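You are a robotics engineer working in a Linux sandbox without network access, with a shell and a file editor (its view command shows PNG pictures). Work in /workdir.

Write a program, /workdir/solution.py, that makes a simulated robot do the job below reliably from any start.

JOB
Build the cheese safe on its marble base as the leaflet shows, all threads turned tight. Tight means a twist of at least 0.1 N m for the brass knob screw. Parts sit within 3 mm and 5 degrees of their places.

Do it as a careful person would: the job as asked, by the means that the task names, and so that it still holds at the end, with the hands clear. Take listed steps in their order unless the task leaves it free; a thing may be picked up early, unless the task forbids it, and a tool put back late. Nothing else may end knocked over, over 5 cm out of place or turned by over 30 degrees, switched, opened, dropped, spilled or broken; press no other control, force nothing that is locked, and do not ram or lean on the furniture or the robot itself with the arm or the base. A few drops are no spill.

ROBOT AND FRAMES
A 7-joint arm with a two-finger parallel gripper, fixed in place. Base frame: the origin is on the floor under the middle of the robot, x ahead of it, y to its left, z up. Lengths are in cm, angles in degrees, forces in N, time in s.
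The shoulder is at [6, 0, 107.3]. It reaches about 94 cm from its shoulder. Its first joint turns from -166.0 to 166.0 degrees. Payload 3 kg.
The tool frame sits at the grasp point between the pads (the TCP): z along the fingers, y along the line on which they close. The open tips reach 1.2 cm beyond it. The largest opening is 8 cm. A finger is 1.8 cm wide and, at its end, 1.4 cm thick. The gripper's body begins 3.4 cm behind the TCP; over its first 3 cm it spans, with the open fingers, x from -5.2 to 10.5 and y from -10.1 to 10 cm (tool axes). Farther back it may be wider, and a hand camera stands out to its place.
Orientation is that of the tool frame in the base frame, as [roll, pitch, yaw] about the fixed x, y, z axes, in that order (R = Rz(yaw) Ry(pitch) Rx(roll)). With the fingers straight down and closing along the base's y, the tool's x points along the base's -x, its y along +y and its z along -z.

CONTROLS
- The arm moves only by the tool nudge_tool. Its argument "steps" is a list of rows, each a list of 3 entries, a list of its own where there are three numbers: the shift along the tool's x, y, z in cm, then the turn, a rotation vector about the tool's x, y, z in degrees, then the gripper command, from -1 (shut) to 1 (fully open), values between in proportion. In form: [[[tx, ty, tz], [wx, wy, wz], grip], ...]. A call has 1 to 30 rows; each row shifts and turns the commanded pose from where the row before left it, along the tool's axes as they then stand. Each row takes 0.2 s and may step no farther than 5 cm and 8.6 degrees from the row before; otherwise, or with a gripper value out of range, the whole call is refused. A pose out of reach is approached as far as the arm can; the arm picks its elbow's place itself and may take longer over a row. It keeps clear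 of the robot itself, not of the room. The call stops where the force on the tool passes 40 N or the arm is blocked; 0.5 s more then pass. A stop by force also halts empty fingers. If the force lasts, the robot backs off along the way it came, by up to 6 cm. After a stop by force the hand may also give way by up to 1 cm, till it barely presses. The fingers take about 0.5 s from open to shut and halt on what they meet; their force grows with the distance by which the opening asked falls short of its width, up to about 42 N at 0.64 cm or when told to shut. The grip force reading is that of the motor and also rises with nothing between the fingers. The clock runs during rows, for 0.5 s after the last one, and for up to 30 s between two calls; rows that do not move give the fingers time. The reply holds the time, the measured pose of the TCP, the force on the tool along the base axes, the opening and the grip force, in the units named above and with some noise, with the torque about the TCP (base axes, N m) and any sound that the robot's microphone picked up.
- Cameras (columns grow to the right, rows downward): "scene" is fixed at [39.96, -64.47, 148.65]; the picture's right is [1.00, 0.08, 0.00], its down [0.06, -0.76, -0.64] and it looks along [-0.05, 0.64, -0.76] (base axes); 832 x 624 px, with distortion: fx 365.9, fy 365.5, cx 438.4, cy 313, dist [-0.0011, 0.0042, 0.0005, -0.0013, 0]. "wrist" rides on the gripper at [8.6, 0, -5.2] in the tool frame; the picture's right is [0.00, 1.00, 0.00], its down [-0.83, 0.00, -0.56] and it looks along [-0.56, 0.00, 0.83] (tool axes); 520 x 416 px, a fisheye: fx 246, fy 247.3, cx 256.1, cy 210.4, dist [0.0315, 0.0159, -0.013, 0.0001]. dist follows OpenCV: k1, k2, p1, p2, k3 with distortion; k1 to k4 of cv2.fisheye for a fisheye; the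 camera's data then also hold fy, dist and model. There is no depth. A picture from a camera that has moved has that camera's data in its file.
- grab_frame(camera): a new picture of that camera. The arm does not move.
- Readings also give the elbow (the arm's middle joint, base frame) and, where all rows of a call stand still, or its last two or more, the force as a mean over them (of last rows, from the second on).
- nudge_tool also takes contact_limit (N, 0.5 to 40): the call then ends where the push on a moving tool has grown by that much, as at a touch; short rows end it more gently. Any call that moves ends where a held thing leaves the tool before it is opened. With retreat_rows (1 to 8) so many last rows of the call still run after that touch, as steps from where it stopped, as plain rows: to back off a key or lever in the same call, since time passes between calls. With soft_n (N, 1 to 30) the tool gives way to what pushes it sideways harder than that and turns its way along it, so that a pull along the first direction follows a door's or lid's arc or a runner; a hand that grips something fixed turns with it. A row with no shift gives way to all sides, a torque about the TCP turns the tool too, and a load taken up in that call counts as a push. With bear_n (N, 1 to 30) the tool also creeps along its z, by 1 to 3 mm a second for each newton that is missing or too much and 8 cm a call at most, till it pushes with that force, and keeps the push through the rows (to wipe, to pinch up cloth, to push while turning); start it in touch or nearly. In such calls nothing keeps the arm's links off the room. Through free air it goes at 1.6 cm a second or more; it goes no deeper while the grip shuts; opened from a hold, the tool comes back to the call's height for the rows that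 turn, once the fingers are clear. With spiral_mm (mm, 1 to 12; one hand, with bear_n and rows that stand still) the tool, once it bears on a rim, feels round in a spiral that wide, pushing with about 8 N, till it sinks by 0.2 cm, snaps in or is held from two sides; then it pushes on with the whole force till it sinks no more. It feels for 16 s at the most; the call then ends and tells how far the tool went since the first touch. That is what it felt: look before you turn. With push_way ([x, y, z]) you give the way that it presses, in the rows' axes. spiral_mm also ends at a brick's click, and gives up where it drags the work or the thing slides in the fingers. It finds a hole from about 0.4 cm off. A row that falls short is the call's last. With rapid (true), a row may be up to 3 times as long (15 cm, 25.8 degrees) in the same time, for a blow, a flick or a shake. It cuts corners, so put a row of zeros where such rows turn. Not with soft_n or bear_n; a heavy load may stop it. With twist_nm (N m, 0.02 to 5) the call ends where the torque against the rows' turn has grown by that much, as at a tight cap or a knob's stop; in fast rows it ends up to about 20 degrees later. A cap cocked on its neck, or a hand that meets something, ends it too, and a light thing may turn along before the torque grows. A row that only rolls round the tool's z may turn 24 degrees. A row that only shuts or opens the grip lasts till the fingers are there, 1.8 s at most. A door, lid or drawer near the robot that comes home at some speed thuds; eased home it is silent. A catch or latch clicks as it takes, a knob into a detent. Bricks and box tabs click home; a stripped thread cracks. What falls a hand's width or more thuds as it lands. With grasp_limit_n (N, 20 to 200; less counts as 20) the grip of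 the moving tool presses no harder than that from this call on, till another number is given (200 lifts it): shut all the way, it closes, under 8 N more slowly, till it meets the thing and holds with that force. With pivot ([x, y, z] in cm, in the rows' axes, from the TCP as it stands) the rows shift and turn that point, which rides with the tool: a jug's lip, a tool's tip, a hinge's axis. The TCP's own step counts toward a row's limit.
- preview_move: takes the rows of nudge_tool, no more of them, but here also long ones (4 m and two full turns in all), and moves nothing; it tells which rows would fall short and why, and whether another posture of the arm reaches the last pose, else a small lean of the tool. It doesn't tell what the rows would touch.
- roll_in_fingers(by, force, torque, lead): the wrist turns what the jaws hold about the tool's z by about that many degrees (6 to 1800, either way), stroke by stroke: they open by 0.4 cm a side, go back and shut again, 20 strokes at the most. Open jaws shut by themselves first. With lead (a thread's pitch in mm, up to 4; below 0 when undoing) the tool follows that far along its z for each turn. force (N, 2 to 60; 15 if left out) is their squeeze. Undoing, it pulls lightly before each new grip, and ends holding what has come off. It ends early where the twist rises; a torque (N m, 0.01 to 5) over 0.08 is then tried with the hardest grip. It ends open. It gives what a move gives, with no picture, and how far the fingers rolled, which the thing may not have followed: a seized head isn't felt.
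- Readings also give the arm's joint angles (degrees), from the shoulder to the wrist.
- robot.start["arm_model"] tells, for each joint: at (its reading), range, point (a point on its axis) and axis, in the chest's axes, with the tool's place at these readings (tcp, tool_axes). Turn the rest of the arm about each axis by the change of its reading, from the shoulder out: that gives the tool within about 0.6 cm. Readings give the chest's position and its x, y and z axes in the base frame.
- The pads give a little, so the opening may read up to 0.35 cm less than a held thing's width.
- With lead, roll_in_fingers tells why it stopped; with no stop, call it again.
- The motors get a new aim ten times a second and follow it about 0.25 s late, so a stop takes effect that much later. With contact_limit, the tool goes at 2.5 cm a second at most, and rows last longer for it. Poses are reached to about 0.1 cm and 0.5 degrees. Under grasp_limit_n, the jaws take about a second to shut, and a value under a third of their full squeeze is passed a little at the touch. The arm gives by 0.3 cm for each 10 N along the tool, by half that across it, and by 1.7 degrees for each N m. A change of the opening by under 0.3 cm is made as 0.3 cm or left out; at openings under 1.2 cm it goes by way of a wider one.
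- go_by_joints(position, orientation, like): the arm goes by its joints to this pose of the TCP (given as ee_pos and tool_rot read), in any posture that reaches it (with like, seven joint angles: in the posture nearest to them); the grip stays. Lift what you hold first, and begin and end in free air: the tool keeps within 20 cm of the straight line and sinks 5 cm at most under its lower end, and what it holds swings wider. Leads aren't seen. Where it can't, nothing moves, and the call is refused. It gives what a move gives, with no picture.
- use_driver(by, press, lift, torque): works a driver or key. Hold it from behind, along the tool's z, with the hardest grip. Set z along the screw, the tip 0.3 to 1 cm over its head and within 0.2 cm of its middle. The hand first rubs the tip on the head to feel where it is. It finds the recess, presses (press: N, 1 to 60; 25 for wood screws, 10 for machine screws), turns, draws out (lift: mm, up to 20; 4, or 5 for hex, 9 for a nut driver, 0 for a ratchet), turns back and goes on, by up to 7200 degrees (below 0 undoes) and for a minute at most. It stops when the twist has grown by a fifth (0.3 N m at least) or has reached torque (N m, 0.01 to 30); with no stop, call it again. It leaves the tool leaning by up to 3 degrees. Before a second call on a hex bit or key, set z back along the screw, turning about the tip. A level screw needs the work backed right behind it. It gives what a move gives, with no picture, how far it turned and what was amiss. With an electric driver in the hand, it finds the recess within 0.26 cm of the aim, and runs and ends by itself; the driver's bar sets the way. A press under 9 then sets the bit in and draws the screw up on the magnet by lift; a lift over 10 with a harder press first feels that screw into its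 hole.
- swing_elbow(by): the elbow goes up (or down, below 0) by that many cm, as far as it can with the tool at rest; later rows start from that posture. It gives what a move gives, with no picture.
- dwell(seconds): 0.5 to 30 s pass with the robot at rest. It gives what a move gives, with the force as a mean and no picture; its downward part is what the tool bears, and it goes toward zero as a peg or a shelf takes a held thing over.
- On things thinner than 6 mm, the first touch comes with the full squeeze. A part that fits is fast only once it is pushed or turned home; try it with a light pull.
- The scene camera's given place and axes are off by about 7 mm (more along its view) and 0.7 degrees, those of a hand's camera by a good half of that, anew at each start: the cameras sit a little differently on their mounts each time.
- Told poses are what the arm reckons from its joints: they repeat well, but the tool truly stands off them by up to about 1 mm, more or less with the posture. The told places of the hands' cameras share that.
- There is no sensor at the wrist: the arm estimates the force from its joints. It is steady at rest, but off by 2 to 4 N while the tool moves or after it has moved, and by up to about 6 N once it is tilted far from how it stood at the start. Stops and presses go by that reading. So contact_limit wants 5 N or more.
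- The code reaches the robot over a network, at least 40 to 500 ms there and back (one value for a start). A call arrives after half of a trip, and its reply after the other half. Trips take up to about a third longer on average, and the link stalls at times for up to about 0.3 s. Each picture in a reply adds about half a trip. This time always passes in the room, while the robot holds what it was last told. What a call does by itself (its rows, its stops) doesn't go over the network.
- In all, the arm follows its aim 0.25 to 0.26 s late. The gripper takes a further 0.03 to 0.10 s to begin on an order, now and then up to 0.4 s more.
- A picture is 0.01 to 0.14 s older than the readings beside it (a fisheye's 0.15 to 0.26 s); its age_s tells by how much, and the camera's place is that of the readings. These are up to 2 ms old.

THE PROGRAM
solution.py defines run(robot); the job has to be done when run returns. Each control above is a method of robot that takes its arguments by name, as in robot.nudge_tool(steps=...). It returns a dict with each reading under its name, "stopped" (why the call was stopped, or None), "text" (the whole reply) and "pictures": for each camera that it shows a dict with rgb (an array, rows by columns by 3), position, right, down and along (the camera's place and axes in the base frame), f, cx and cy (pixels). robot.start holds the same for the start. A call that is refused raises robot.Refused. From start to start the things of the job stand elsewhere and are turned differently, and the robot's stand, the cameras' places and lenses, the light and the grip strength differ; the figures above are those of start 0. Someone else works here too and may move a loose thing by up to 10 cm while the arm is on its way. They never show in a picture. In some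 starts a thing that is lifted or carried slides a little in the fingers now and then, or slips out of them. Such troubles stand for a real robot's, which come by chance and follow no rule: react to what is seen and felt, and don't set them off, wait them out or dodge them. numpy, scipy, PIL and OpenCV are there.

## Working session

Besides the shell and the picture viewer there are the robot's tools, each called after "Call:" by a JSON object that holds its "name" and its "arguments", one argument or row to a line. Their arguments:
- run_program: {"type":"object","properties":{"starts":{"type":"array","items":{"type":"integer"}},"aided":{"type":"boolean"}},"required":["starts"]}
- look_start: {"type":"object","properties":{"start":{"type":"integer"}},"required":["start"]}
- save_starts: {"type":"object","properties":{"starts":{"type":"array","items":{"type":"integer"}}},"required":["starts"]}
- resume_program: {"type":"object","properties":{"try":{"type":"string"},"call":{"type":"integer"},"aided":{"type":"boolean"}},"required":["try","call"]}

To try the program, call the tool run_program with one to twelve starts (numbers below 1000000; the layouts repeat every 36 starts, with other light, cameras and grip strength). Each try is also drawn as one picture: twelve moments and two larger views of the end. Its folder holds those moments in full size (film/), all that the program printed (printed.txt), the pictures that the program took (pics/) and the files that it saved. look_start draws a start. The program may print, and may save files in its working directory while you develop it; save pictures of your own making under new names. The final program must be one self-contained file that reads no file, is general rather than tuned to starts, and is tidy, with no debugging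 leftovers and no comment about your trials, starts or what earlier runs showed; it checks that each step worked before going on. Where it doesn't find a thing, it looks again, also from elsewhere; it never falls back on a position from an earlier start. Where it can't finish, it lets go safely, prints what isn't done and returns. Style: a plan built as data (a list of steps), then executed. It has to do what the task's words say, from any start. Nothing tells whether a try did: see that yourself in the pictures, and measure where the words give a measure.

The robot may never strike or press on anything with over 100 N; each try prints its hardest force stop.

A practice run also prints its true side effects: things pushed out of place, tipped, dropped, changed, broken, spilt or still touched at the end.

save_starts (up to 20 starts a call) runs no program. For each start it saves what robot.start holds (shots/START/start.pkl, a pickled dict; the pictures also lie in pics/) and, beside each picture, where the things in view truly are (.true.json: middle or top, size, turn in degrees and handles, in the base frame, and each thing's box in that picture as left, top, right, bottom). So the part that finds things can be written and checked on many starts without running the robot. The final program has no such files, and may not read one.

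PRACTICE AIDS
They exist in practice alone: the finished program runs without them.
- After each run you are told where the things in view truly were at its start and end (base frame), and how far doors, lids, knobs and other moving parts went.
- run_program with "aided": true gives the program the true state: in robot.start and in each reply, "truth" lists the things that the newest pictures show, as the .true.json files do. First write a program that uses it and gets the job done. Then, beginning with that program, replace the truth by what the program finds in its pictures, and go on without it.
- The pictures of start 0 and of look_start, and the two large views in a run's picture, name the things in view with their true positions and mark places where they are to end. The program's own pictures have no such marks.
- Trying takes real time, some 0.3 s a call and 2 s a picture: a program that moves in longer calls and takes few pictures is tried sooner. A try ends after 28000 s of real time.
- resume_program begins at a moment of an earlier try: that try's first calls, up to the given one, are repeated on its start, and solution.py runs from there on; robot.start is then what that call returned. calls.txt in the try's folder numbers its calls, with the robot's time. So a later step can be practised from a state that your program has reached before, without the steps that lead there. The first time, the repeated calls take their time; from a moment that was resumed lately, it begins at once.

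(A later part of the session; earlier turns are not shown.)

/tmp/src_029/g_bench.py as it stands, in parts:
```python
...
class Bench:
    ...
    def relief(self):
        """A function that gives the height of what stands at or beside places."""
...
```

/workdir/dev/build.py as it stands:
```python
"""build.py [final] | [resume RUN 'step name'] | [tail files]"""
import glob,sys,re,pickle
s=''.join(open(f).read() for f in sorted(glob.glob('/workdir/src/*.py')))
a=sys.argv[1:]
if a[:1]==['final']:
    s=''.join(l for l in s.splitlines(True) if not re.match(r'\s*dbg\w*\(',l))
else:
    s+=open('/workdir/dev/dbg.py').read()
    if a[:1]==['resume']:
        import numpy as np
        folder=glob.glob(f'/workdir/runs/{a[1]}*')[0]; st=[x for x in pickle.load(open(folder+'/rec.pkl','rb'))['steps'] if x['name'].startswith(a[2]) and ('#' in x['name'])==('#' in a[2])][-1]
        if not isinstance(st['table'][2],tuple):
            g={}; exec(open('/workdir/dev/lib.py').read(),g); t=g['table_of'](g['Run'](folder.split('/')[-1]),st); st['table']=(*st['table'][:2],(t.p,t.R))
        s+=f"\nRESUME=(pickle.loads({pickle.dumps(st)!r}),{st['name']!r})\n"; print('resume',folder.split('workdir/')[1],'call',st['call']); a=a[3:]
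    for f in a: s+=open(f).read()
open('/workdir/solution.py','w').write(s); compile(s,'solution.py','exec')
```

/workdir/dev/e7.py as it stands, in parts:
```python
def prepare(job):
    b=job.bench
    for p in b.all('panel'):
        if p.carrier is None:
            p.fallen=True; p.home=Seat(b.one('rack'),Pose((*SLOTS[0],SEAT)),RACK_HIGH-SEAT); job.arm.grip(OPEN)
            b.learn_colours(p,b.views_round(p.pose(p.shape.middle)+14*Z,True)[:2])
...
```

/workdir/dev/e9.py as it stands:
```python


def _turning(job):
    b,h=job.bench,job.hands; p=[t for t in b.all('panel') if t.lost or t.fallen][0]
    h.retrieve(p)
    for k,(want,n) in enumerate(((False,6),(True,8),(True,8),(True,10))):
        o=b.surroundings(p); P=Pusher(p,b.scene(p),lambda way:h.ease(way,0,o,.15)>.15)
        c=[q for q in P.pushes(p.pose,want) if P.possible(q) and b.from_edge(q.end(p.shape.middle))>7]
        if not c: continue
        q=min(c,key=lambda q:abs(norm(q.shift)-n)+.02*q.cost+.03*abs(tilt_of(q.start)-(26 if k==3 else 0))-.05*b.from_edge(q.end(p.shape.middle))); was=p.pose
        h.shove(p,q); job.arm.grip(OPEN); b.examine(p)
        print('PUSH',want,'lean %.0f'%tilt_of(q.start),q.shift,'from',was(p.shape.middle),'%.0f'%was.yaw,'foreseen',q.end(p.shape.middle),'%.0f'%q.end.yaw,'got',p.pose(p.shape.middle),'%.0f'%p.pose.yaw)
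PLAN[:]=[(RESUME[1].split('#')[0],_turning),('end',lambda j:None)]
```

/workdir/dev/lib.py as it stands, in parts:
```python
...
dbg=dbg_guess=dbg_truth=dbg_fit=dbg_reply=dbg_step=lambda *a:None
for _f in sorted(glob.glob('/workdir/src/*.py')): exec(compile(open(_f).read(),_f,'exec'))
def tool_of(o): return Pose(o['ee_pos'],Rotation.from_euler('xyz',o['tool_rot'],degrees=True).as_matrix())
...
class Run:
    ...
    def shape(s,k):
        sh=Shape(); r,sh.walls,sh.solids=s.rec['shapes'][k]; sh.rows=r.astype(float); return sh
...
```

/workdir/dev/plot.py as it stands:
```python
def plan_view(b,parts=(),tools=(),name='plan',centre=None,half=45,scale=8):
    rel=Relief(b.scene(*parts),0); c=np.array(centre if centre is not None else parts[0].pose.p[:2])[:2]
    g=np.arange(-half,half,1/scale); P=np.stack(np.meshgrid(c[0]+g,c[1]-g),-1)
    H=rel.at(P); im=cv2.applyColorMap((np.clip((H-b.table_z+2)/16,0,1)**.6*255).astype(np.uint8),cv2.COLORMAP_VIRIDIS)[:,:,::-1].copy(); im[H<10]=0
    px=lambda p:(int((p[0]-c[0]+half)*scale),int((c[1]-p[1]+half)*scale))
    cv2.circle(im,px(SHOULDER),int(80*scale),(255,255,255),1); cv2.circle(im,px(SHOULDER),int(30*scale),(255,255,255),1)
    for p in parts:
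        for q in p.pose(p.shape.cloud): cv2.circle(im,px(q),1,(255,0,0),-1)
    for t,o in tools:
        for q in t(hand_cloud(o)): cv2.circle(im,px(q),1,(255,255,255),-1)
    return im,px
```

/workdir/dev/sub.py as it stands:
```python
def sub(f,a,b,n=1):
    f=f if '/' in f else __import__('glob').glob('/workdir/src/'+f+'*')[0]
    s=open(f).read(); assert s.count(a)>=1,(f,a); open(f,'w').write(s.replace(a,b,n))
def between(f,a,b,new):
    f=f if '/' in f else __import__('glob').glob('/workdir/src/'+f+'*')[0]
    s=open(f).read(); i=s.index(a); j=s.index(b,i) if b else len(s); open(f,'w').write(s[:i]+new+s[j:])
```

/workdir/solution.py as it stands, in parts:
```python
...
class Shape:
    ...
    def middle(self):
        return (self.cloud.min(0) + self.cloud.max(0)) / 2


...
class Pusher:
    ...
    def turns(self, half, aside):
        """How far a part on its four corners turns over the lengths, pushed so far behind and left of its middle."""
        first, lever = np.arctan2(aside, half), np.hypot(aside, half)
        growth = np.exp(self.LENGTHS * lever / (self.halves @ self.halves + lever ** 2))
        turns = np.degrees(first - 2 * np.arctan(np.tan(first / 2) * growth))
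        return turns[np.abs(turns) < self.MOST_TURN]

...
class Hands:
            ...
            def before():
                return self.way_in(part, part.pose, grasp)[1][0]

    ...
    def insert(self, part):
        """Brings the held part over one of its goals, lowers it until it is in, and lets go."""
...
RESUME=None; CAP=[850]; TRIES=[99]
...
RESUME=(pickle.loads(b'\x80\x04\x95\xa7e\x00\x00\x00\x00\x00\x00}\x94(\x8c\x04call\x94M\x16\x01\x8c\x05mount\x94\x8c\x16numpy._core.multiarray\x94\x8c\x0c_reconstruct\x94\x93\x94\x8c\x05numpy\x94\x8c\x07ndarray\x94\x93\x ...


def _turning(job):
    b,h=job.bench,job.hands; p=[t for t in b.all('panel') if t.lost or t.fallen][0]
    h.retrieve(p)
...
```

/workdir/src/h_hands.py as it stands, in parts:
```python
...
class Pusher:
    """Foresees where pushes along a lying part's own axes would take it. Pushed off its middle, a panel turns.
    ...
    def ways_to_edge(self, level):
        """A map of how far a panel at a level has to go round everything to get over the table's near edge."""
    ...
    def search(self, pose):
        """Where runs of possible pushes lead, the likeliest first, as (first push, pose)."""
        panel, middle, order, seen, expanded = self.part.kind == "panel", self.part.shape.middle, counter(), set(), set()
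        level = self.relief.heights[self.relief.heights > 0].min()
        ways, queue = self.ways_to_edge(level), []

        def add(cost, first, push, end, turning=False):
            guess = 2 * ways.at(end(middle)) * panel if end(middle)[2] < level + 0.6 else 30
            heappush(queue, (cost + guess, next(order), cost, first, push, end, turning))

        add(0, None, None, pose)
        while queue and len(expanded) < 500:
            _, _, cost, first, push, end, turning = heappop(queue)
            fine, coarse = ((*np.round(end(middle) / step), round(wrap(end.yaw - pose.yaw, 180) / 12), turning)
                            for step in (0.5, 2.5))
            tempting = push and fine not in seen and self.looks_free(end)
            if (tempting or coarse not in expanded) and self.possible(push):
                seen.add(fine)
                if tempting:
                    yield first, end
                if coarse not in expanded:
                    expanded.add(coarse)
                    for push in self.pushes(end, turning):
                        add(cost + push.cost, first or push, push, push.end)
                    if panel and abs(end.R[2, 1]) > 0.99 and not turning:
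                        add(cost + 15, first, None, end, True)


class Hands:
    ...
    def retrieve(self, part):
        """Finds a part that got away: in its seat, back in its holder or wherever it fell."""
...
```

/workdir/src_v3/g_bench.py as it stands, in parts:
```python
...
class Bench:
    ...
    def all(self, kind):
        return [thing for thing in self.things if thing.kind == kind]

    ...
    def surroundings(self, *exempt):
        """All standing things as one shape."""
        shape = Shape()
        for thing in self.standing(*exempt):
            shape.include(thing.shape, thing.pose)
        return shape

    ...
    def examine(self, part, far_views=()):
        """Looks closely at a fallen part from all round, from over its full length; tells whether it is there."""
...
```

Call:
{"name": "resume_program", "arguments": {
  "try": "runs/063_start46",
  "call": 278,
  "aided": true
}}

```text
start 46: the program ran to its end; ended at 897 s after 62 calls; force stops 0; side effects: none; picture: runs/067_start46/film.png
truly, at the start (base frame, cm): marble base middle [42.7, 42.7, 82.1], turned 129.0 degrees; beech spacer sleeve middle [49.0, 26.8, 76.1], turned -106.0 degrees; round cheese shelf middle [27.4, 53.5, 75.1], turned -41.0 degrees; grooved post middle [11.4, 64.7, 80.8], turned -50.0 degrees; grooved post middle [15.2, 60.1, 80.8], turned -50.0 degrees; grooved post middle [19.8, 64.0, 80.8], turned -50.0 degrees; grooved post middle [15.9, 68.5, 80.8], turned -50.0 degrees; gauze panel middle [60.7, 47.5, 79.7], turned -34.0 degrees; gauze panel middle [63.0, 50.8, 79.7], turned -34.0 degrees; gauze panel middle [65.2, 54.1, 79.7], turned -34.0 degrees; gauze panel middle [67.5, 57.4, 79.7], turned -34.0 degrees; green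 safe roof middle [34.1, 73.6, 75.4], turned -126.0 degrees; white china knob middle [59.1, 29.6, 75.0], turned -154.0 degrees; cross screwdriver middle [67.6, 22.5, 84.8], turned -166.0 degrees; screwdriver holder middle [65.0, 21.6, 76.2], turned -72.0 degrees
truly, at the end (base frame, cm): marble base middle [42.7, 42.7, 82.1], turned 129.0 degrees; beech spacer sleeve middle [42.6, 42.6, 78.3], turned -97.0 degrees; round cheese shelf middle [42.6, 42.6, 81.5], turned -60.0 degrees; grooved post middle [32.8, 43.7, 80.8], turned -51.0 degrees; grooved post middle [43.7, 52.4, 80.8], turned -141.0 degrees; grooved post middle [41.6, 32.8, 80.8], turned 39.0 degrees; grooved post middle [52.5, 41.6, 80.8], turned 129.0 degrees; gauze panel middle [38.3, 48.1, 81.1], turned 39.0 degrees; gauze panel middle [54.8, 34.2, 74.3], turned 39.0 degrees; gauze panel middle [63.2, 50.8, 79.7], turned -34.0 degrees; gauze panel middle [65.2, 53.8, 79.7], turned -34.0 degrees; green safe roof middle [34.1, 73.6, 75.4], turned -126.0 degrees; white china knob middle [59.4, 29.4, 75.0], turned -156.0 degrees; brass knob screw middle [62.1, 20.7, 78.0], turned -72.0 degrees; cross screwdriver middle [67.6, 22.5, 84.8], turned -166.0 degrees; screwdriver holder middle [65.0, 21.6, 76.2], turned -72.0 degrees
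PUSH False lean 0 [2.91 4.43 0.  ] from [56.18 30.14 75.86] -123 foreseen [58.65 33.9  75.86] -123 got [58.24 34.24 75.73] -122
PUSH True lean 0 [-3.63 -5.75  0.  ] from [58.24 34.24 75.73] -122 foreseen [54.44 30.29 75.73] -133 got [53.63 32.64 75.34] -148
PUSH True lean 0 [ 2.36  1.5  -0.  ] from [53.63 32.64 75.34] -148 foreseen [55.   33.91 75.34] -144 got [54.85 34.25 74.29] -141
The cheese safe is built.
```

```bash
cd /workdir; cat dev/e7.py | head -20; head -5 runs/049_start2/trace.txt | cut -c1-120; grep -n "^RESUME=" runs/049_start2/solution.py; cat /tmp/f2.txt
```

```text
def prepare(job):
    b=job.bench
    for p in b.all('panel'):
        if p.carrier is None:
            p.fallen=True; p.home=Seat(b.one('rack'),Pose((*SLOTS[0],SEAT)),RACK_HIGH-SEAT); job.arm.grip(OPEN)
            b.learn_colours(p,b.views_round(p.pose(p.shape.middle)+14*Z,True)[:2])
def which(job):
    b=job.bench
    for side in range(4):
        mid=(np.array(CORNERS[side])+CORNERS[(side+1)%4])/2
        if all(norm(p.place.p[:2]-mid)>3 for p in b.load(job.base) if p.kind=='panel'): return job.set_panel(side)
PLAN[:]=[(RESUME[1],prepare),('panel',which),('end',lambda j:None)]
  . 252 577.7 [72.11, 5.73, 83.17] [-180.0, 0.0, -18.9] [-0.6, 0.4, -0.2]  8.0  taken
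   view 0 call 253
STEP end call 253 cpu 1
  . 254 579.3 [72.11, 5.73, 83.17] [-180.0, 0.0, -18.9] [-0.74, 0.39, -0.05]  8.0 
  . 255 586.1 [68.29, 8.95, 88.29] [179.8, 0.1, 142.4] [0.8, 0.6, -0.4]  8.0 
2564:RESUME=None; TRIES=[99]
2593:RESUME=(pickle.loads(b'\x80\x04\x95\x16\x10\x00\x00\x00\x00\x00\x00}\x94(\x8c\x04name\x94\x8c\x03end\x94\x8c\x04call\x94K\xfb\x8c\x05mount\x94\x8c\x16numpy._core.multiarray\x94\x8c\x0c_reconstruct\x94\x93\x94\x8c\x05numpy\x94\x8c\x07ndarray\x94\x93\x94K\x00\x85\x94C\x01b\x94\x87\x94R\x94(K\x01K\x03\x85\x94h\x08\x8c\x05dtype\x94\x93\x94\x8c\x02f8\x94\x89\x88\x87\x94R\x94(K\x03\x8c\x01<\x94NNNJ\xff\xff\xff\xffJ\xff\xff\xff\xffK\x00t\x94b\x89C\x182\xb7\xd90\xf9j!@\xd0\xbb\\\xf6\xd5\x0f\xd5\xbf\x17\xe6g[\xc5\x87\x15\xc0\x94t\x94bh\x07h\nK\x00\x85\x94h\x0c\x87\x94R\x94(K\x01K\x03K\x03\x86\x94h\x14\x89CH\x98\x97\xa0\xeb\xdc\xc0}?\xd8\xd3/b4m\xea\xbf\x97\xecJ\x16<\x0b\xe2\xbf\r\xac\x04/\xc5\xff\xef?Dj\xe4\x0e0\\t?1\xbc\xe9@&\xf2v?\\1\t\x0c2\xe0]\xbf\x7f.\x0fCp\x0b\xe2\xbf\xb3u\xb0\x88Om\xea?\x94t\x94b\x86\x94\x8c\x04told\x94h\x07h\nK\x00\x85\x94h\x0c\x87\x94R\x94(K\x01K\x03\x85\x94h\x14\x89C\x18(\\\x8f\xc2\xf5(!@\x00R\xb8\x1e\x85\xeb\xb1?\xf0(\\\x8f\xc2\xf5\x14\xc0\x94t\x94bh\x07h\nK\x00\x85\x94h\x0c\x87\x94R\x94(K\x01K\x03K\x03\x86\x94h\x14\x89CHk\r\xdc\x14\x16=S?\x918\xc7S\x10~\xea\xbf\xb2y\xd6=\xd2\xf2\xe1\xbf\xed\xea\x14+\xfc\xff\xef?I\x8e\xf1\xa9\xf7\x85 ?\xef1~G]@_?\xcb\x90\x15\x83\xd7\xb6X\xbf:!\x1e\xca\xd4\xf2\xe1\xbf\xf0\x93(w\r~\xea?\x94t\x94b\x86\x94\x8c\x07opening\x94G@ \x00\x00\x00\x00\x00\x00\x8c\x05table\x94h\x05\x8c\x06scalar\x94\x93\x94h\x11\x8c\x02f8\x94\x89\x88\x87\x94R\x94(K\x03h\x15NNNJ\xff\xff\xff\xffJ\xff\xff\xff\xffK\x00t\x94bC\x08\xbd\xc2\x07\xf5F\x82R@\x94\x86\x94R\x94h\x07h\nK\x00\x85\x94h\x0c\x87\x94R\x94(K\x01K\x03\x85\x94h\x11\x8c\x02f4\x94\x89\x88\x87\x94R\x94(K\x03h\x15NNNJ\xff\xff\xff\xffJ\xff\xff\xff\xffK\x00t\x94b\x89C\x0c\xe4\x0e\x9b@\x00\xea\xe1\xbd`\xcb[\xbe\x94t\x94bh\x07h\nK\x00\x85\x94h\x0c\x87\x94R\x94(K\x01K\x03\x85\x94h\x11\x8c\x02f8\x94\x89\x88\x87\x94R\x94(K\x03h\x15NNNJ\xff\xff\xff\xffJ\xff\xff\xff\xffK\x00t\x94b\x89C\x18\\\xeb\xf7j\xa4+K@\xf1\xda\xd4:#\xe1N@\xbd\xc2\x07\xf5F\x82R@\x94t\x94bh\x07h\nK\x00\x85\x94h\x0c\x87\x94R\x94(K\x01K\x03K\x03\x86\x94hI\x89CH\xd5\x9e\xfb{L\xac\xe6\xbfU4qF\xea\x94\xe6\xbf\x00\x00\x00\x00\x00\x00\x00\x00S4qF\xea\x94\xe6?\xd5\x9e\xfb{L\xac\xe6\xbf\x00\x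00\x00\x00\x00\x00\x00\x00\x00\x00\x00\x00\x00\x00\x00\x00\x00\x00\x00\x00\x00\x00\x00\x00\x00\x00\x00\x00\x00\x00\xf0?\x94t\x94b\x86\x94\x87\x94\x8c\x06things\x94]\x94(\x8c\x04base\x94h\x07h\nK\x00\x85\x94h\x0c\x87\x94R\x94(K\x01K\x03\x85\x94h\x14\x89C\x18}\xe9g\xf8w\xfdF@\xf6\xca\x9d\xd7\xd2\xabI@\xbd\xc2\x07\xf5F\x82R@\x94t\x94bh\x07h\nK\x00\x85\x94h\x0c\x87\x94R\x94(K\x01K\x03K\x03\x86\x94h\x14\x89CH\x8f&\xd4\xc3\xfeJ\xe7?\xf4\t\x97\xad\x13\xf1\xe5\xbf\x00\x00\x00\x00\x00\x00\x00\x00\xf4\t\x97\xad\x13\xf1\xe5?\x8f&\xd4\xc3\xfeJ\xe7?\x00\x00\x00\x00\x00\x00\x00\x00\x00\x00\x00\x00\x00\x00\x00\x00\x00\x00\x00\x00\x00\x00\x00\x00\xff\xff\xff\xff\xff\xff\xef?\x94t\x94b\x86\x94N\x87\x94\x8c\x04roof\x94h\x07h\nK\x00\x85\x94h\x0c\x87\x94R\x94(K\x01K\x03\x85\x94h\x14\x89C\x18\x93\xc0Q\xf9#\x0cA@I6\x85\xfa$\x13R@\xbd\xc2\x07\xf5F\x82R@\x94t\x94bh\x07h\nK\x00\x85\x94h\x0c\x87\x94R\x94(K\x01K\x03K\x03\x86\x94h\x14\x89CH\xfa7\xf0\x0b\xfb\xfe\xe6?\x8a9\xa1\xab\xb1@\xe6\xbf\x00\x00\x00\x00\x00\x00\x00\x00\x8a9\xa1\xab\xb1@\xe6?\xfa7\xf0\x0b\xfb\xfe\xe6?\x00\x00\x00\x00\x00\x00\x00\x00\x00\x00\x00\x00\x00\x00\x00\x00\x00\x00\x00\x00\x00\x00\x00\x00\x00\x00\x00\x00\x00\x00\xf0?\x94t\x94b\x86\x94N\x87\x94\x8c\x04rack\x94h\x07h\nK\x00\x85\x94h\x0c\x87\x94R\x94(K\x01K\x03\x85\x94h\x11\x8c\x02f8\x94\x89\x88\x87\x94R\x94(K\x03h\x15NNNJ\xff\xff\xff\xffJ\xff\xff\xff\xffK\x00t\x94b\x89C\x182R\x8b\xdb\x9e1N@\xb1\xfd\x82\xf6\x05yB@\xbd\xc2\x07\xf5F\x82R@\x94t\x94bh\x07h\nK\x00\x85\x94h\x0c\x87\x94R\x94(K\x01K\x03K\x03\x86\x94h|\x89CH }\x95\x02qw\xe7\xbf%z\x10)\x84\xc1\xe5\xbf\x00\x00\x00\x00\x00\x00\x00\x00%z\x10)\x84\xc1\xe5? }\x95\x02qw\xe7\xbf\x00\x00\x00\x00\x00\x00\x00\x00\x00\x00\x00\x00\x00\x00\x00\x00\x00\x00\x00\x00\x00\x00\x00\x00\x00\x00\x00\x00\x00\x00\xf0?\x94t\x94b\x86\x94N\x87\x94\x8c\x05panel\x94h\x07h\nK\x00\x85\x94h\x0c\x87\x94R\x94(K\x01K\x03\x85\x94h\x14\x89C\x18\x00\x00\x00\x00\x00\x00\x00\x00\x00\x00\x00\x00\x00\x00\x18\xc0\x9a\x99\x99\x99\x99\x99\xe9?\x94t\x94bh\x07h\nK\x00\x85\x94h\x0c\x87\x94R\x94(K\x01K\x03K\x03\x86\x94h\x14\x89CH\x00\x00\x00\x00\x00\x00\xf0?\x00\x00\x00\x00\x00\x00\x00\x00\x00\x00\x00\x00\x00\x00\x00\x00\x00\x00\x00\x00\x00\x00\x00\x00\x00\x00\x00\x00\x00\x00\xf0?\x00\x00\x00\x00\x00\x00\x00\x00\x00\x00\x00\x00\x00\x00\x00\x00\x00\x00\x00\x00\x00\x00\x00\x00\x00\x00\x00\x00\x00\x00\xf0?\x94t\x94b\x86\x94K\x02\x87\x94h\x88h\x07h\nK\x00\x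85\x94h\x0c\x87\x94R\x94(K\x01K\x03\x85\x94h\x14\x89C\x18\x00\x00\x00\x00\x00\x00\x00\x00\x00\x00\x00\x00\x00\x00\x00\xc0\x9a\x99\x99\x99\x99\x99\xe9?\x94t\x94bh\x07h\nK\x00\x85\x94h\x0c\x87\x94R\x94(K\x01K\x03K\x03\x86\x94h\x14\x89CH\x00\x00\x00\x00\x00\x00\xf0?\x00\x00\x00\x00\x00\x00\x00\x00\x00\x00\x00\x00\x00\x00\x00\x00\x00\x00\x00\x00\x00\x00\x00\x00\x00\x00\x00\x00\x00\x00\xf0?\x00\x00\x00\x00\x00\x00\x00\x00\x00\x00\x00\x00\x00\x00\x00\x00\x00\x00\x00\x00\x00\x00\x00\x00\x00\x00\x00\x00\x00\x00\xf0?\x94t\x94b\x86\x94K\x02\x87\x94h\x88h\x07h\nK\x00\x85\x94h\x0c\x87\x94R\x94(K\x01K\x03\x85\x94h\x14\x89C\x18\x00\x00\x00\x00\x00\x00\x00\x00\x00\x00\x00\x00\x00\x00\x00@\x9a\x99\x99\x99\x99\x99\xe9?\x94t\x94bh\x07h\nK\x00\x85\x94h\x0c\x87\x94R\x94(K\x01K\x03K\x03\x86\x94h\x14\x89CH\x00\x00\x00\x00\x00\x00\xf0?\x00\x00\x00\x00\x00\x00\x00\x00\x00\x00\x00\x00\x00\x00\x00\x00\x00\x00\x00\x00\x00\x00\x00\x00\x00\x00\x00\x00\x00\x00\xf0?\x00\x00\x00\x00\x00\x00\x00\x00\x00\x00\x00\x00\x00\x00\x00\x00\x00\x00\x00\x00\x00\x00\x00\x00\x00\x00\x00\x00\x00\x00\xf0?\x94t\x94b\x86\x94K\x02\x87\x94h\x88h\x07h\nK\x00\x85\x94h\x0c\x87\x94R\x94(K\x01K\x03\x85\x94h|\x89C\x18\x98VP\x7f\x8c}Q@\x08$\xae\x9c\xf5\x99\xfc?p/\xa4\x7f\x99\x94R@\x94t\x94bh\x07h\nK\x00\x85\x94h\x0c\x87\x94R\x94(K\x01K\x03K\x03\x86\x94h|\x89CH\x0eW\xbcI9\xc2\xef\xbfL_\xbbj\xbePp?\xc6\xf3\xfbL\xfd\\\xbf\xbf\x03;\xff\xf8\xe2Y\xbf\xbf%s\xdc\x95t\x86\x85?\xaf\x12\x18\x97\xe1\xc1\xef?\x13$i\xf1Ewu?\x0c\xc5i\x86{\xff\xef?\x10\xfc\xef\xd0%]\x84\xbf\x94t\x94b\x86\x94N\x87\x94\x8c\x05block\x94h\x07h\nK\x00\x85\x94h\x0c\x87\x94R\x94(K\x01K\x03\x85\x94h\x14\x89C\x18\x86%\xf1I-!R@\xd7Nc\xdf\x9a\xa99@\xbd\xc2\x07\xf5F\x82R@\x94t\x94bh\x07h\nK\x00\x85\x94h\x0c\x87\x94R\x94(K\x01K\x03K\x03\x86\x94h\x14\x89CH2\xe8\xf37\xad \xe1?vB<\xe4\xc9\x07\xeb?\x00\x00\x00\x00\x00\x00\x00\x00wB<\xe4\xc9\x07\xeb\xbf4\xe8\xf37\xad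 \xe1?\x00\x00\x00\x00\x00\x00\x00\x00\x00\x00\x00\x00\x00\x00\x00\x00\x00\x00\x00\x00\x00\x00\x00\x00\x00\x00\x00\x00\x00\x00\xf0?\x94t\x94b\x86\x94N\x87\x94\x8c\x05screw\x94h\x07h\nK\x00\x85\x94h\x0c\x87\x94R\x94(K\x01K\x03\x85\x94h\x14\x89C\x18\x00\x00\x00\x00\x00\x00\x00\x00\x00\x00\x00\x00\x00\x00\x08\xc0\x9a\x99\x99\x99\x99\x99\t@\x94t\x94bh\x07h\nK\x00\x85\x94h\x0c\x87\x94R\x94(K\x01K\x03K\x03\x86\x94h\x14\x89CH\x00\x00\x00\x00\x00\x00\xf0?\x00\x00\x00\x00\x00\x00\x00\x00\x00\x00\x00\x00\x00\x00\x00\x00\x00\x00\x00\x00\x00\x00\x00\x00\x00\x00\x00\x00\x00\x00\xf0?\x00\x00\x00\x00\x00\x00\x00\x00\x00\x00\x00\x00\x00\x00\x00\x00\x00\x00\x00\x00\x00\x00\x00\x00\x00\x00\x00\x00\x00\x00\xf0?\x94t\x94b\x86\x94K\x07\x87\x94\x8c\x06driver\x94h\x07h\nK\x00\x85\x94h\x0c\x87\x94R\x94(K\x01K\x03\x85\x94h\x14\x89C\x18\x00\x00\x00\x00\x00\x00\x00\x00\x00\x00\x00\x00\x00\x00\x08@\x00\x00\x00\x00\x00\x00\xe0?\x94t\x94bh\x07h\nK\x00\x85\x94h\x0c\x87\x94R\x94(K\x01K\x03K\x03\x86\x94h\x14\x89CH\x00\x00\x00\x00\x00\x00\xf0?\x00\x00\x00\x00\x00\x00\x00\x00\x00\x00\x00\x00\x00\x00\x00\x00\x00\x00\x00\x00\x00\x00\x00\x00\x00\x00\x00\x00\x00\x00\xf0?\x00\x00\x00\x00\x00\x00\x00\x00\x00\x00\x00\x00\x00\x00\x00\x00\x00\x00\x00\x00\x00\x00\x00\x00\x00\x00\x00\x00\x00\x00\xf0?\x94t\x94b\x86\x94K\x07\x87\x94\x8c\x05stand\x94h\x07h\nK\x00\x85\x94h\x0c\x87\x94R\x94(K\x01K\x03\x85\x94h\x14\x89C\x18\xff\xac\xb9\x95\xcdz"@p\x99\xbfs\xab\x0eQ@\xbd\xc2\x07\xf5F\x82R@\x94t\x94bh\x07h\nK\x00\x85\x94h\x0c\x87\x94R\x94(K\x01K\x03K\x03\x86\x94h\x14\x89CH6\xb6\xa99\xafw\xe3?^\x05\x1fP\xace\xe9\xbf\x00\x00\x00\x00\x00\x00\x00\x00^\x05\x1fP\xace\xe9?6\xb6\xa99\xafw\xe3?\x00\x00\x00\x00\x00\x00\x00\x00\x00\x00\x00\x00\x00\x00\x00\x00\x00\x00\x00\x00\x00\x00\x00\x00\x00\x00\x00\x00\x00\x00\xf0?\x94t\x94b\x86\x94N\x87\x94\x8c\x04post\x94h\x07h\nK\x00\x85\x94h\x0c\x87\x94R\x94(K\x01K\x03\x85\x94h\x14\x89C\x18\x90}\xfd\xbcv\xfe\x1b@\\x\xf7\xd6\x9f\x01\x1c\xc0\x00\xd5\xa5\xbd\x18R\xe9?\x94t\x94bh\x07h\nK\x00\x85\x94h\x0c\x87\x94R\x94(K\x01K\x03K\x03\x86\x94h\x14\x89CH\x9f\xd3\xce\x8c\xde\x81p\xbfE*\x17$\xee\xff\xef\xbf\xe8\xc7B\xbdl\x1fM?a\x1e~=\xee\xff\xef?\x80\xf5u\xad\xa4\x82p\xbf\xe2E\xb4\xdb\x9a4K\xbf\xdf\xa3\x9a\xe4\x98RK?\xdf\xbb&&K\x03M?Zx\xeer\xfe\xff\xef?\x94t\x94b\x86\x94K\x00\x87\x94h\xfdh\x07h\nK\x00\x85\x94h\x0c\x87\x94R\x94(K\x01K\x03\x85\x94h\x14\x89C\x18`\x96\x9d\xbdG\xfd\x1b\xc0u\n\x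1d\x93\x05\x04\x1c@\x00gK\xb1\xab\x8d\xe9?\x94t\x94bh\x07h\nK\x00\x85\x94h\x0c\x87\x94R\x94(K\x01K\x03K\x03\x86\x94h\x14\x89CH\xe6\xa8\xc7V.\x9d\x8d?\xd0\xc5P\x8a$\xff\xef?\xa6\xdc\x06\x1f\x1c\xb4<?`\xe6\x1a\xb3$\xff\xef\xbfx)\x81\xdb9\x9d\x8d?\xb8\xdd\xf8^\xe2Y)\xbf\x9a\x96\xf6\x8a\xb6-*\xbf_\xd4\xb7sk\x84<\xbf\xc3\xfav\xc2\xff\xff\xef?\x94t\x94b\x86\x94K\x00\x87\x94h\xfdh\x07h\nK\x00\x85\x94h\x0c\x87\x94R\x94(K\x01K\x03\x85\x94h\x14\x89C\x18`\xbb6\xf8\x8b\x00\x1c@\xef\xed\x0cT\x1b\xf8\x1b@\x80\xbcD\xab\x1c\x90\xe9?\x94t\x94bh\x07h\nK\x00\x85\x94h\x0c\x87\x94R\x94(K\x01K\x03K\x03\x86\x94h\x14\x89CHY"\x0ev\xd9\xff\xef\xbf=\x98\xa3\x8d\xfe%w?\xa6S\x18G\\\xf9a\xbf\xf2\xc6$7\x1b\x1fw\xbf\xaf\xf4\x8b8\xd5\xff\xef\xbf\xa8~\x82\xc0\xa7{h\xbf\x14\xbec$\xb0\x1cb\xbf\x16\x1c\xc5\xdd\x90ah\xbf\xb7m\x0b\x96\xf1\xff\xef?\x94t\x94b\x86\x94K\x00\x87\x94h\xfdh\x07h\nK\x00\x85\x94h\x0c\x87\x94R\x94(K\x01K\x03\x85\x94h\x14\x89C\x18H\xde\xbc\x10\x80\x02\x1c\xc0\x85H\x95\xf5\xb2\x00\x1c\xc0\x80f\xea\xe3aL\xe9?\x94t\x94bh\x07h\nK\x00\x85\x94h\x0c\x87\x94R\x94(K\x01K\x03K\x03\x86\x94h\x14\x89CHJ\xda|\xd8\xf8\xff\xef?\x15\xf8\xe9c\xd5\xe3\\?\xcco\x1c=\xc9\x92_?=\xceF\xcd\xed\xcc\\\xbf\x9b\xcd\xefY\xf4\xff\xef?\xc0nt \xaf2g\xbf\xfcSFB\xaf\xa7_\xbf\xa5\xc4\x1aH\x8f+g?\xc5\xb8\x86\xb2\xf3\xff\xef?\x94t\x94b\x86\x94K\x00\x87\x94\x8c\x05shelf\x94h\x07h\nK\x00\x85\x94h\x0c\x87\x94R\x94(K\x01K\x03\x85\x94h\x14\x89C\x18\x00\x00\x00\x00\x00\x00\x00\x00\x00\x00\x00\x00\x00\x00\x00\x00\x9a\x99\x99\x99\x99\x99\x19@\x94t\x94bh\x07h\nK\x00\x85\x94h\x0c\x87\x94R\x94(K\x01K\x03K\x03\x86\x94h\x14\x89CH\x02\x00\x00\x00\x00\x00\xe0?\xa9LX\xe8z\xb6\xeb?\x00\x00\x00\x00\x00\x00\x00\x00\xa9LX\xe8z\xb6\xeb\xbf\x02\x00\x00\x00\x00\x00\xe0?\x00\x00\x00\x00\x00\x00\x00\x00\x00\x00\x00\x00\x00\x00\x00\x00\x00\x00\x00\x00\x00\x00\x00\x00\x00\x00\x00\x00\x00\x00\xf0?\x94t\x94b\x86\x94K\x00\x87\x94\x8c\x07leaflet\x94h\x07h\nK\x00\x85\x94h\x0c\x87\x94R\x94(K\x01K\x03\x85\x94h\x14\x89C\x18\xe97\x8dSz\x1aQ@\xd1.\x13\xd8\xb3\xfeN@\xbd\xc2\x07\xf5F\x82R@\x94t\x94bh\x07h\nK\x00\x85\x94h\x0c\x87\x94R\x94(K\x01K\x03K\x03\x86\x94h\x14\x89CH\xb2w\xce\xd5\xf7\xd6\xe6?\x8dx\x00\x0b\xf0h\xe6?\x98\xda\xc0\xed~4\x88\xbfS?\x8a\xf9\xc0i\xe6\xbf+\xe2\xfc\xca\x0f\xd6\xe6?\xf0J92\xac\xbf\x89\xbf\xd9-\xf4C\x86F8\xbf"\xd9\xa2\x8cj\xaa\x91?.y\x9f\xc1\xc7\xfe\xef?\x94t\x94b\x86\x94N\x87\x94\x8c\x04knob\x94h\x07h\nK\x00\x85\x94h\x0c\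x87\x94R\x94(K\x01K\x03\x85\x94h\x14\x89C\x18A\xef\x85\n\xea1Q@\xa2\xcbc\x03\x8d\x89H@\xbd\xc2\x07\xf5F\x82R@\x94t\x94bh\x07h\nK\x00\x85\x94h\x0c\x87\x94R\x94(K\x01K\x03K\x03\x86\x94h\x14\x89CH\x00\x00\x00\x00\x00\x00\xf0?\x00\x00\x00\x00\x00\x00\x00\x00\x00\x00\x00\x00\x00\x00\x00\x00\x00\x00\x00\x00\x00\x00\x00\x00\x00\x00\x00\x00\x00\x00\xf0?\x00\x00\x00\x00\x00\x00\x00\x00\x00\x00\x00\x00\x00\x00\x00\x00\x00\x00\x00\x00\x00\x00\x00\x00\x00\x00\x00\x00\x00\x00\xf0?\x94t\x94b\x86\x94N\x87\x94\x8c\x06sleeve\x94h\x07h\nK\x00\x85\x94h\x0c\x87\x94R\x94(K\x01K\x03\x85\x94h\x14\x89C\x18\x00\x00\x00\x00\x00\x00\x00\x00\x00\x00\x00\x00\x00\x00\x00\x00\x9a\x99\x99\x99\x99\x99\x01@\x94t\x94bh\x07h\nK\x00\x85\x94h\x0c\x87\x94R\x94(K\x01K\x03K\x03\x86\x94h\x14\x89CH\xa8LX\xe8z\xb6\xeb?\x04\x00\x00\x00\x00\x00\xe0?\x00\x00\x00\x00\x00\x00\x00\x00\x04\x00\x00\x00\x00\x00\xe0\xbf\xa8LX\xe8z\xb6\xeb?\x00\x00\x00\x00\x00\x00\x00\x00\x00\x00\x00\x00\x00\x00\x00\x00\x00\x00\x00\x00\x00\x00\x00\x00\x00\x00\x00\x00\x00\x00\xf0?\x94t\x94b\x86\x94K\x00\x87\x94e\x8c\x05extra\x94]\x94\x8c\x03was\x94Nu.'),'end')
FAIL 0 #17 052_start13 slide in panel 4 [69.9 60.3 74.2] lean 90 r 88 ['base7', 'TROUBLE'] 1s
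FAIL 1 #25 057_start24 slide in panel 4 [74.7 57.5 74.4] lean 90 r 90 ['base4', 'TROUBLE'] 1s
FAIL 2 #26 061_start47 slide in panel 4 [62.  68.8 74.3] lean 90 r 89 ['base9', 'TROUBLE'] 1s
FAIL 3 #27 057_start27 slide in panel 2 [51.9 49.5 74.3] lean 90 r 67 ['base4', 'TROUBLE'] 116s
FAIL 4 #31 065_start56 slide in panel 1 [31.5 69.8 75.5] lean 90 r 74 ['base12', 'base3', 'TROUBLE'] 58s
FAIL 5 #37 057_start24 slide in panel 1 [48.  62.7 75.6] lean 90 r 75 ['base11', 'base1', 'push2', 'push2', 'push12', 'push5', 'push6', 'push5', 'push13'] 19s
panel ok 34 of 40 pushes [20 14  1  2  2  0  0  1]
```

```bash
cd /workdir; (for k in post knob driver sleeve; do timeout 400 python3 dev/t_fuzz.py $k 25 3 -w; done > /tmp/f1.txt 2>&1 &); python3 - <<'E'
s=open('/workdir/dev/e9.py').read()
s=s.replace("    b,h=job.bench,job.hands; p=[t for t in b.all('panel') if t.lost or t.fallen][0]\n    h.retrieve(p)\n","    b,h=job.bench,job.hands; prepare(job); p=[t for t in b.all('panel') if t.lost or t.fallen][0]; b.examine(p)\n")
s=s.replace("((False,6),(True,8),(True,8),(True,10))","((True,8),(True,10),(False,10),(True,10),(False,8))").replace("(26 if k==3 else 0)","(26 if k>=2 else 0)")
s=s.replace("    for k,(want,n)","    for k,(want,n)").replace("        o=b.surroundings(p);","        Pusher.LEANS=((26,0),) if k>=2 else ((0,0),)\n        o=b.surroundings(p);")
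e7=open('/workdir/dev/e7.py').read(); s='\n'+e7[:e7.index('def which')]+s
open('/workdir/dev/e9.py','w').write(s)
E
python3 dev/build.py resume 032_start2 'end' dev/e9.py | cut -c1-100
```

```text
resume runs/032_start2 call 251
```

Call:
{"name": "resume_program", "arguments": {
  "try": "runs/032_start2",
  "call": 251,
  "aided": true
}}

```text
start 2: the program ran to its end; ended at 893 s after 88 calls; force stops 0; side effects: none; picture: runs/068_start2/film.png
truly, at the start (base frame, cm): marble base middle [46.0, 51.3, 82.1], turned -137.0 degrees; beech spacer sleeve middle [32.7, 32.9, 76.1], turned -39.0 degrees; round cheese shelf middle [20.6, 58.2, 75.1], turned -69.0 degrees; grooved post middle [5.0, 67.6, 80.8], turned -37.0 degrees; grooved post middle [9.8, 64.0, 80.8], turned -37.0 degrees; grooved post middle [13.4, 68.8, 80.8], turned -37.0 degrees; grooved post middle [8.7, 72.4, 80.8], turned -37.0 degrees; gauze panel middle [56.3, 32.6, 79.7], turned -43.0 degrees; gauze panel middle [59.0, 35.5, 79.7], turned -43.0 degrees; gauze panel middle [61.8, 38.4, 79.7], turned -43.0 degrees; gauze panel middle [64.5, 41.3, 79.7], turned -43.0 degrees; green safe roof middle [34.2, 72.3, 75.4], turned -46.0 degrees; white china knob middle [68.9, 49.1, 75.0], turned -135.0 degrees; panel holder middle [60.4, 37.0, 75.3], turned -43.0 degrees; cross screwdriver middle [74.9, 27.1, 84.8], turned -152.0 degrees; screwdriver holder middle [72.6, 25.6, 76.2], turned -58.0 degrees
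truly, at the end (base frame, cm): marble base middle [46.0, 51.3, 82.1], turned -137.0 degrees; round cheese shelf middle [46.0, 51.4, 81.5], turned -91.0 degrees; grooved post middle [36.1, 51.6, 80.8], turned -47.0 degrees; grooved post middle [46.3, 61.2, 80.8], turned -136.0 degrees; grooved post middle [45.7, 41.4, 80.8], turned 43.0 degrees; grooved post middle [55.9, 51.0, 80.8], turned 133.0 degrees; gauze panel middle [69.2, 10.9, 74.3], turned 27.0 degrees; gauze panel middle [59.0, 35.5, 79.7], turned -43.0 degrees; gauze panel middle [61.8, 38.4, 79.7], turned -43.0 degrees; gauze panel middle [64.5, 41.3, 79.7], turned -43.0 degrees; green safe roof middle [34.2, 72.3, 75.4], turned -46.0 degrees; white china knob middle [68.9, 49.1, 75.0], turned -135.0 degrees; brass knob screw middle [70.1, 24.0, 78.0], turned -58.0 degrees; cross screwdriver middle [74.9, 27.1, 84.8], turned -152.0 degrees; screwdriver holder middle [72.6, 25.6, 76.2], turned -58.0 degrees; panel holder middle [60.4, 37.0, 75.3], turned -43.0 degrees
PUSH True lean 0 [-1.1   8.73  0.  ] from [69.37  6.63 74.27] 7 foreseen [70.13 12.77 74.34] -15 got [70.83 12.01 74.3 ] 160
PUSH True lean 0 [10.12 -3.77 -0.  ] from [70.83 12.01 74.3 ] 160 foreseen [79.64 10.81 74.34] 179 got [79.4 11.8 74.3] 3
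PUSH False lean 26 [-9.79 -0.43  0.  ] from [79.4 11.8 74.3] 3 foreseen [70.41 11.41 74.34] 3 got [70.14 11.74 74.3 ] 1
PUSH True lean 26 [  0.27 -10.8   -0.  ] from [70.14 11.74 74.3 ] 1 foreseen [72.13  4.46 74.34] 29 got [72.5   4.74 74.29] -149
PUSH False lean 26 [-4.05  6.66  0.  ] from [72.5   4.74 74.29] -149 foreseen [68.86 10.72 74.34] -149 got [69.23 10.95 74.3 ] 27
The cheese safe is built.
```

```bash
cd /workdir; python3 - <<'E'
import sys; sys.path.insert(0,'dev')
from sub import *
sub('h','(self.halves @ self.halves + lever ** 2))','(0.7 * self.halves @ self.halves + lever ** 2))')
sub('h','"""How far a part on its four corners turns over the lengths, pushed so far behind and left of its middle."""','"""How far the part turns over the lengths when it is pushed so far behind and left of its middle."""')
E
cut -c1-170 /tmp/f1.txt; python3 dev/build.py final; python3 dev/lint.py
```

```text
FAIL 0 #1 057_start26 set post 2 [48.9 56.1 77.4] lean 90 r 71 ['TROUBLE'] 20s
FAIL 1 #15 061_start36 set post 3 [56.8 -9.3 77.3] lean 90 r 52 ['TROUBLE'] 22s
FAIL 2 #22 065_start51 set post 4 [40.1 45.5 77.3] lean 90 r 57 ['TROUBLE'] 19s
post ok 22 of 25 pushes [25]
knob ok 25 of 25 pushes [25]
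FAIL 0 #7 052_start13 tighten [70.5 27.7 75.5] lean 90 r 70 ['TROUBLE'] 18s
FAIL 1 #8 052_start16 tighten [70.7 25.9 75.6] lean 90 r 70 ['TROUBLE'] 17s
FAIL 2 #11 065_start58 tighten [58.5 34.  75.6] lean 90 r 63 ['base12', 'TROUBLE'] 12s
FAIL 3 #13 061_start65 tighten [62.7 60.6 75.6] lean 90 r 83 ['base12', 'TROUBLE'] 7s
FAIL 4 #17 061_start47 tighten [82.5 31.  75.6] lean 90 r 83 ['TROUBLE'] 5s
FAIL 5 #23 066_start50 tighten [61.  26.7 75.6] lean 90 r 61 ['TROUBLE'] 5s
FAIL 6 #24 061_start36 tighten [ 59.2 -40.1  75.5] lean 90 r 67 ['TROUBLE'] 7s
driver ok 18 of 25 pushes [20  5]
FAIL 0 #0 058_start34 slide the sleeve [53.2 39.3 77.8] lean 90 r 61 ['base11', 'base3', 'TROUBLE'] 38s
FAIL 1 #1 057_start23 slide the sleeve [57.6 46.5 77.8] lean 90 r 69 ['base5', 'TROUBLE'] 29s
FAIL 2 #3 065_start52 slide the sleeve [63.4 27.7 77.8] lean 90 r 64 ['block9', 'TROUBLE'] 23s
FAIL 3 #5 057_start23 slide the sleeve [59.3 46.3 77.7] lean 90 r 71 ['base5', 'TROUBLE'] 38s
FAIL 4 #10 065_start50 slide the sleeve [53.  29.6 77.8] lean 90 r 56 ['block7', 'TROUBLE'] 33s
FAIL 5 #14 065_start50 slide the sleeve [49.2 38.2 77.8] lean 90 r 58 ['base8', 'base1', 'TROUBLE'] 71s
FAIL 6 #18 066_start50 slide the sleeve [54.7 30.5 77.8] lean 90 r 57 ['block8', 'TROUBLE'] 24s
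long 2021 121 panel, middle, order, seen, expanded = self.part.kind == "panel", self
unused globals ['run']
unread attrs set()
undefined set()
2919 lines
```

```bash
cd /workdir; sed -i "s#for _f in sorted(glob.glob('/workdir/src/\*.py'))#import os\nfor _f in sorted(glob.glob('/workdir/'+os.environ.get('SRC','src')+'/*.py'))#" dev/lib.py; cat /tmp/f1.txt | tail -2 | cut -c1-150; (SRC=src_v3 timeout 300 python3 dev/t_fuzz.py driver 25 3 -w > /tmp/f3.txt 2>&1 &); SRC=src_v3 timeout 300 python3 dev/t_fuzz.py post 25 3 -w | cut -c1-150;  SRC=src_v3 timeout 200 python3 dev/t_fuzz.py sleeve 19 3 -w | cut -c1-150; cut -c1-150 /tmp/f3.txt
```

```text
FAIL 5 #14 065_start50 slide the sleeve [49.2 38.2 77.8] lean 90 r 58 ['base8', 'base1', 'TROUBLE'] 71s
FAIL 6 #18 066_start50 slide the sleeve [54.7 30.5 77.8] lean 90 r 57 ['block8', 'TROUBLE'] 24s
FAIL 0 #1 057_start26 set post 2 [48.9 56.1 77.4] lean 90 r 71 ['TROUBLE'] 46s
FAIL 1 #15 061_start36 set post 3 [56.8 -9.3 77.3] lean 90 r 52 ['TROUBLE'] 36s
FAIL 2 #22 065_start51 set post 4 [40.1 45.5 77.3] lean 90 r 57 ['TROUBLE'] 33s
post ok 22 of 25 pushes [25]
FAIL 0 #0 058_start34 slide the sleeve [53.2 39.3 77.8] lean 90 r 61 ['base11', 'base3', 'TROUBLE'] 50s
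FAIL 1 #1 057_start23 slide the sleeve [57.6 46.5 77.8] lean 90 r 69 ['base5', 'TROUBLE'] 40s
FAIL 2 #3 065_start52 slide the sleeve [63.4 27.7 77.8] lean 90 r 64 ['block9', 'TROUBLE'] 28s
FAIL 3 #5 057_start23 slide the sleeve [59.3 46.3 77.7] lean 90 r 71 ['base5', 'TROUBLE'] 25s
FAIL 0 #7 052_start13 tighten [70.5 27.7 75.5] lean 90 r 70 ['TROUBLE'] 8s
FAIL 1 #8 052_start16 tighten [70.7 25.9 75.6] lean 90 r 70 ['push1', 'push1', 'push1', 'TROUBLE'] 75s
FAIL 2 #11 065_start58 tighten [58.5 34.  75.6] lean 90 r 63 ['base12', 'TROUBLE'] 14s
FAIL 3 #13 061_start65 tighten [62.7 60.6 75.6] lean 90 r 83 ['base12', 'TROUBLE'] 11s
FAIL 4 #14 065_start57 tighten [68.  25.3 75.6] lean 90 r 67 ['TROUBLE'] 7s
FAIL 5 #17 061_start47 tighten [82.5 31.  75.6] lean 90 r 83 ['TROUBLE'] 5s
FAIL 6 #23 066_start50 tighten [61.  26.7 75.6] lean 90 r 61 ['TROUBLE'] 6s
```

```bash
cd /workdir; python3 - <<'E'
import sys; sys.path.insert(0,'dev')
from sub import *
sub('h','''        panel, middle, order, seen, expanded = self.part.kind == "panel", self.part.shape.middle, counter(), set(), set()
        level = self.relief.heights[self.relief.heights > 0].min()
        ways, queue = self.ways_to_edge(level), []
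''','''        panel, middle = self.part.kind == "panel", self.part.shape.middle
        level = self.relief.heights[self.relief.heights > 0].min()
        ways, queue, order, seen, expanded = self.ways_to_edge(level), [], counter(), set(), set()
''')
E
python3 dev/build.py final; python3 dev/lint.py; pkill -f t_fuzz; python3 dev/build.py
```

```text
unused globals ['run']
unread attrs set()
undefined set()
2919 lines
```

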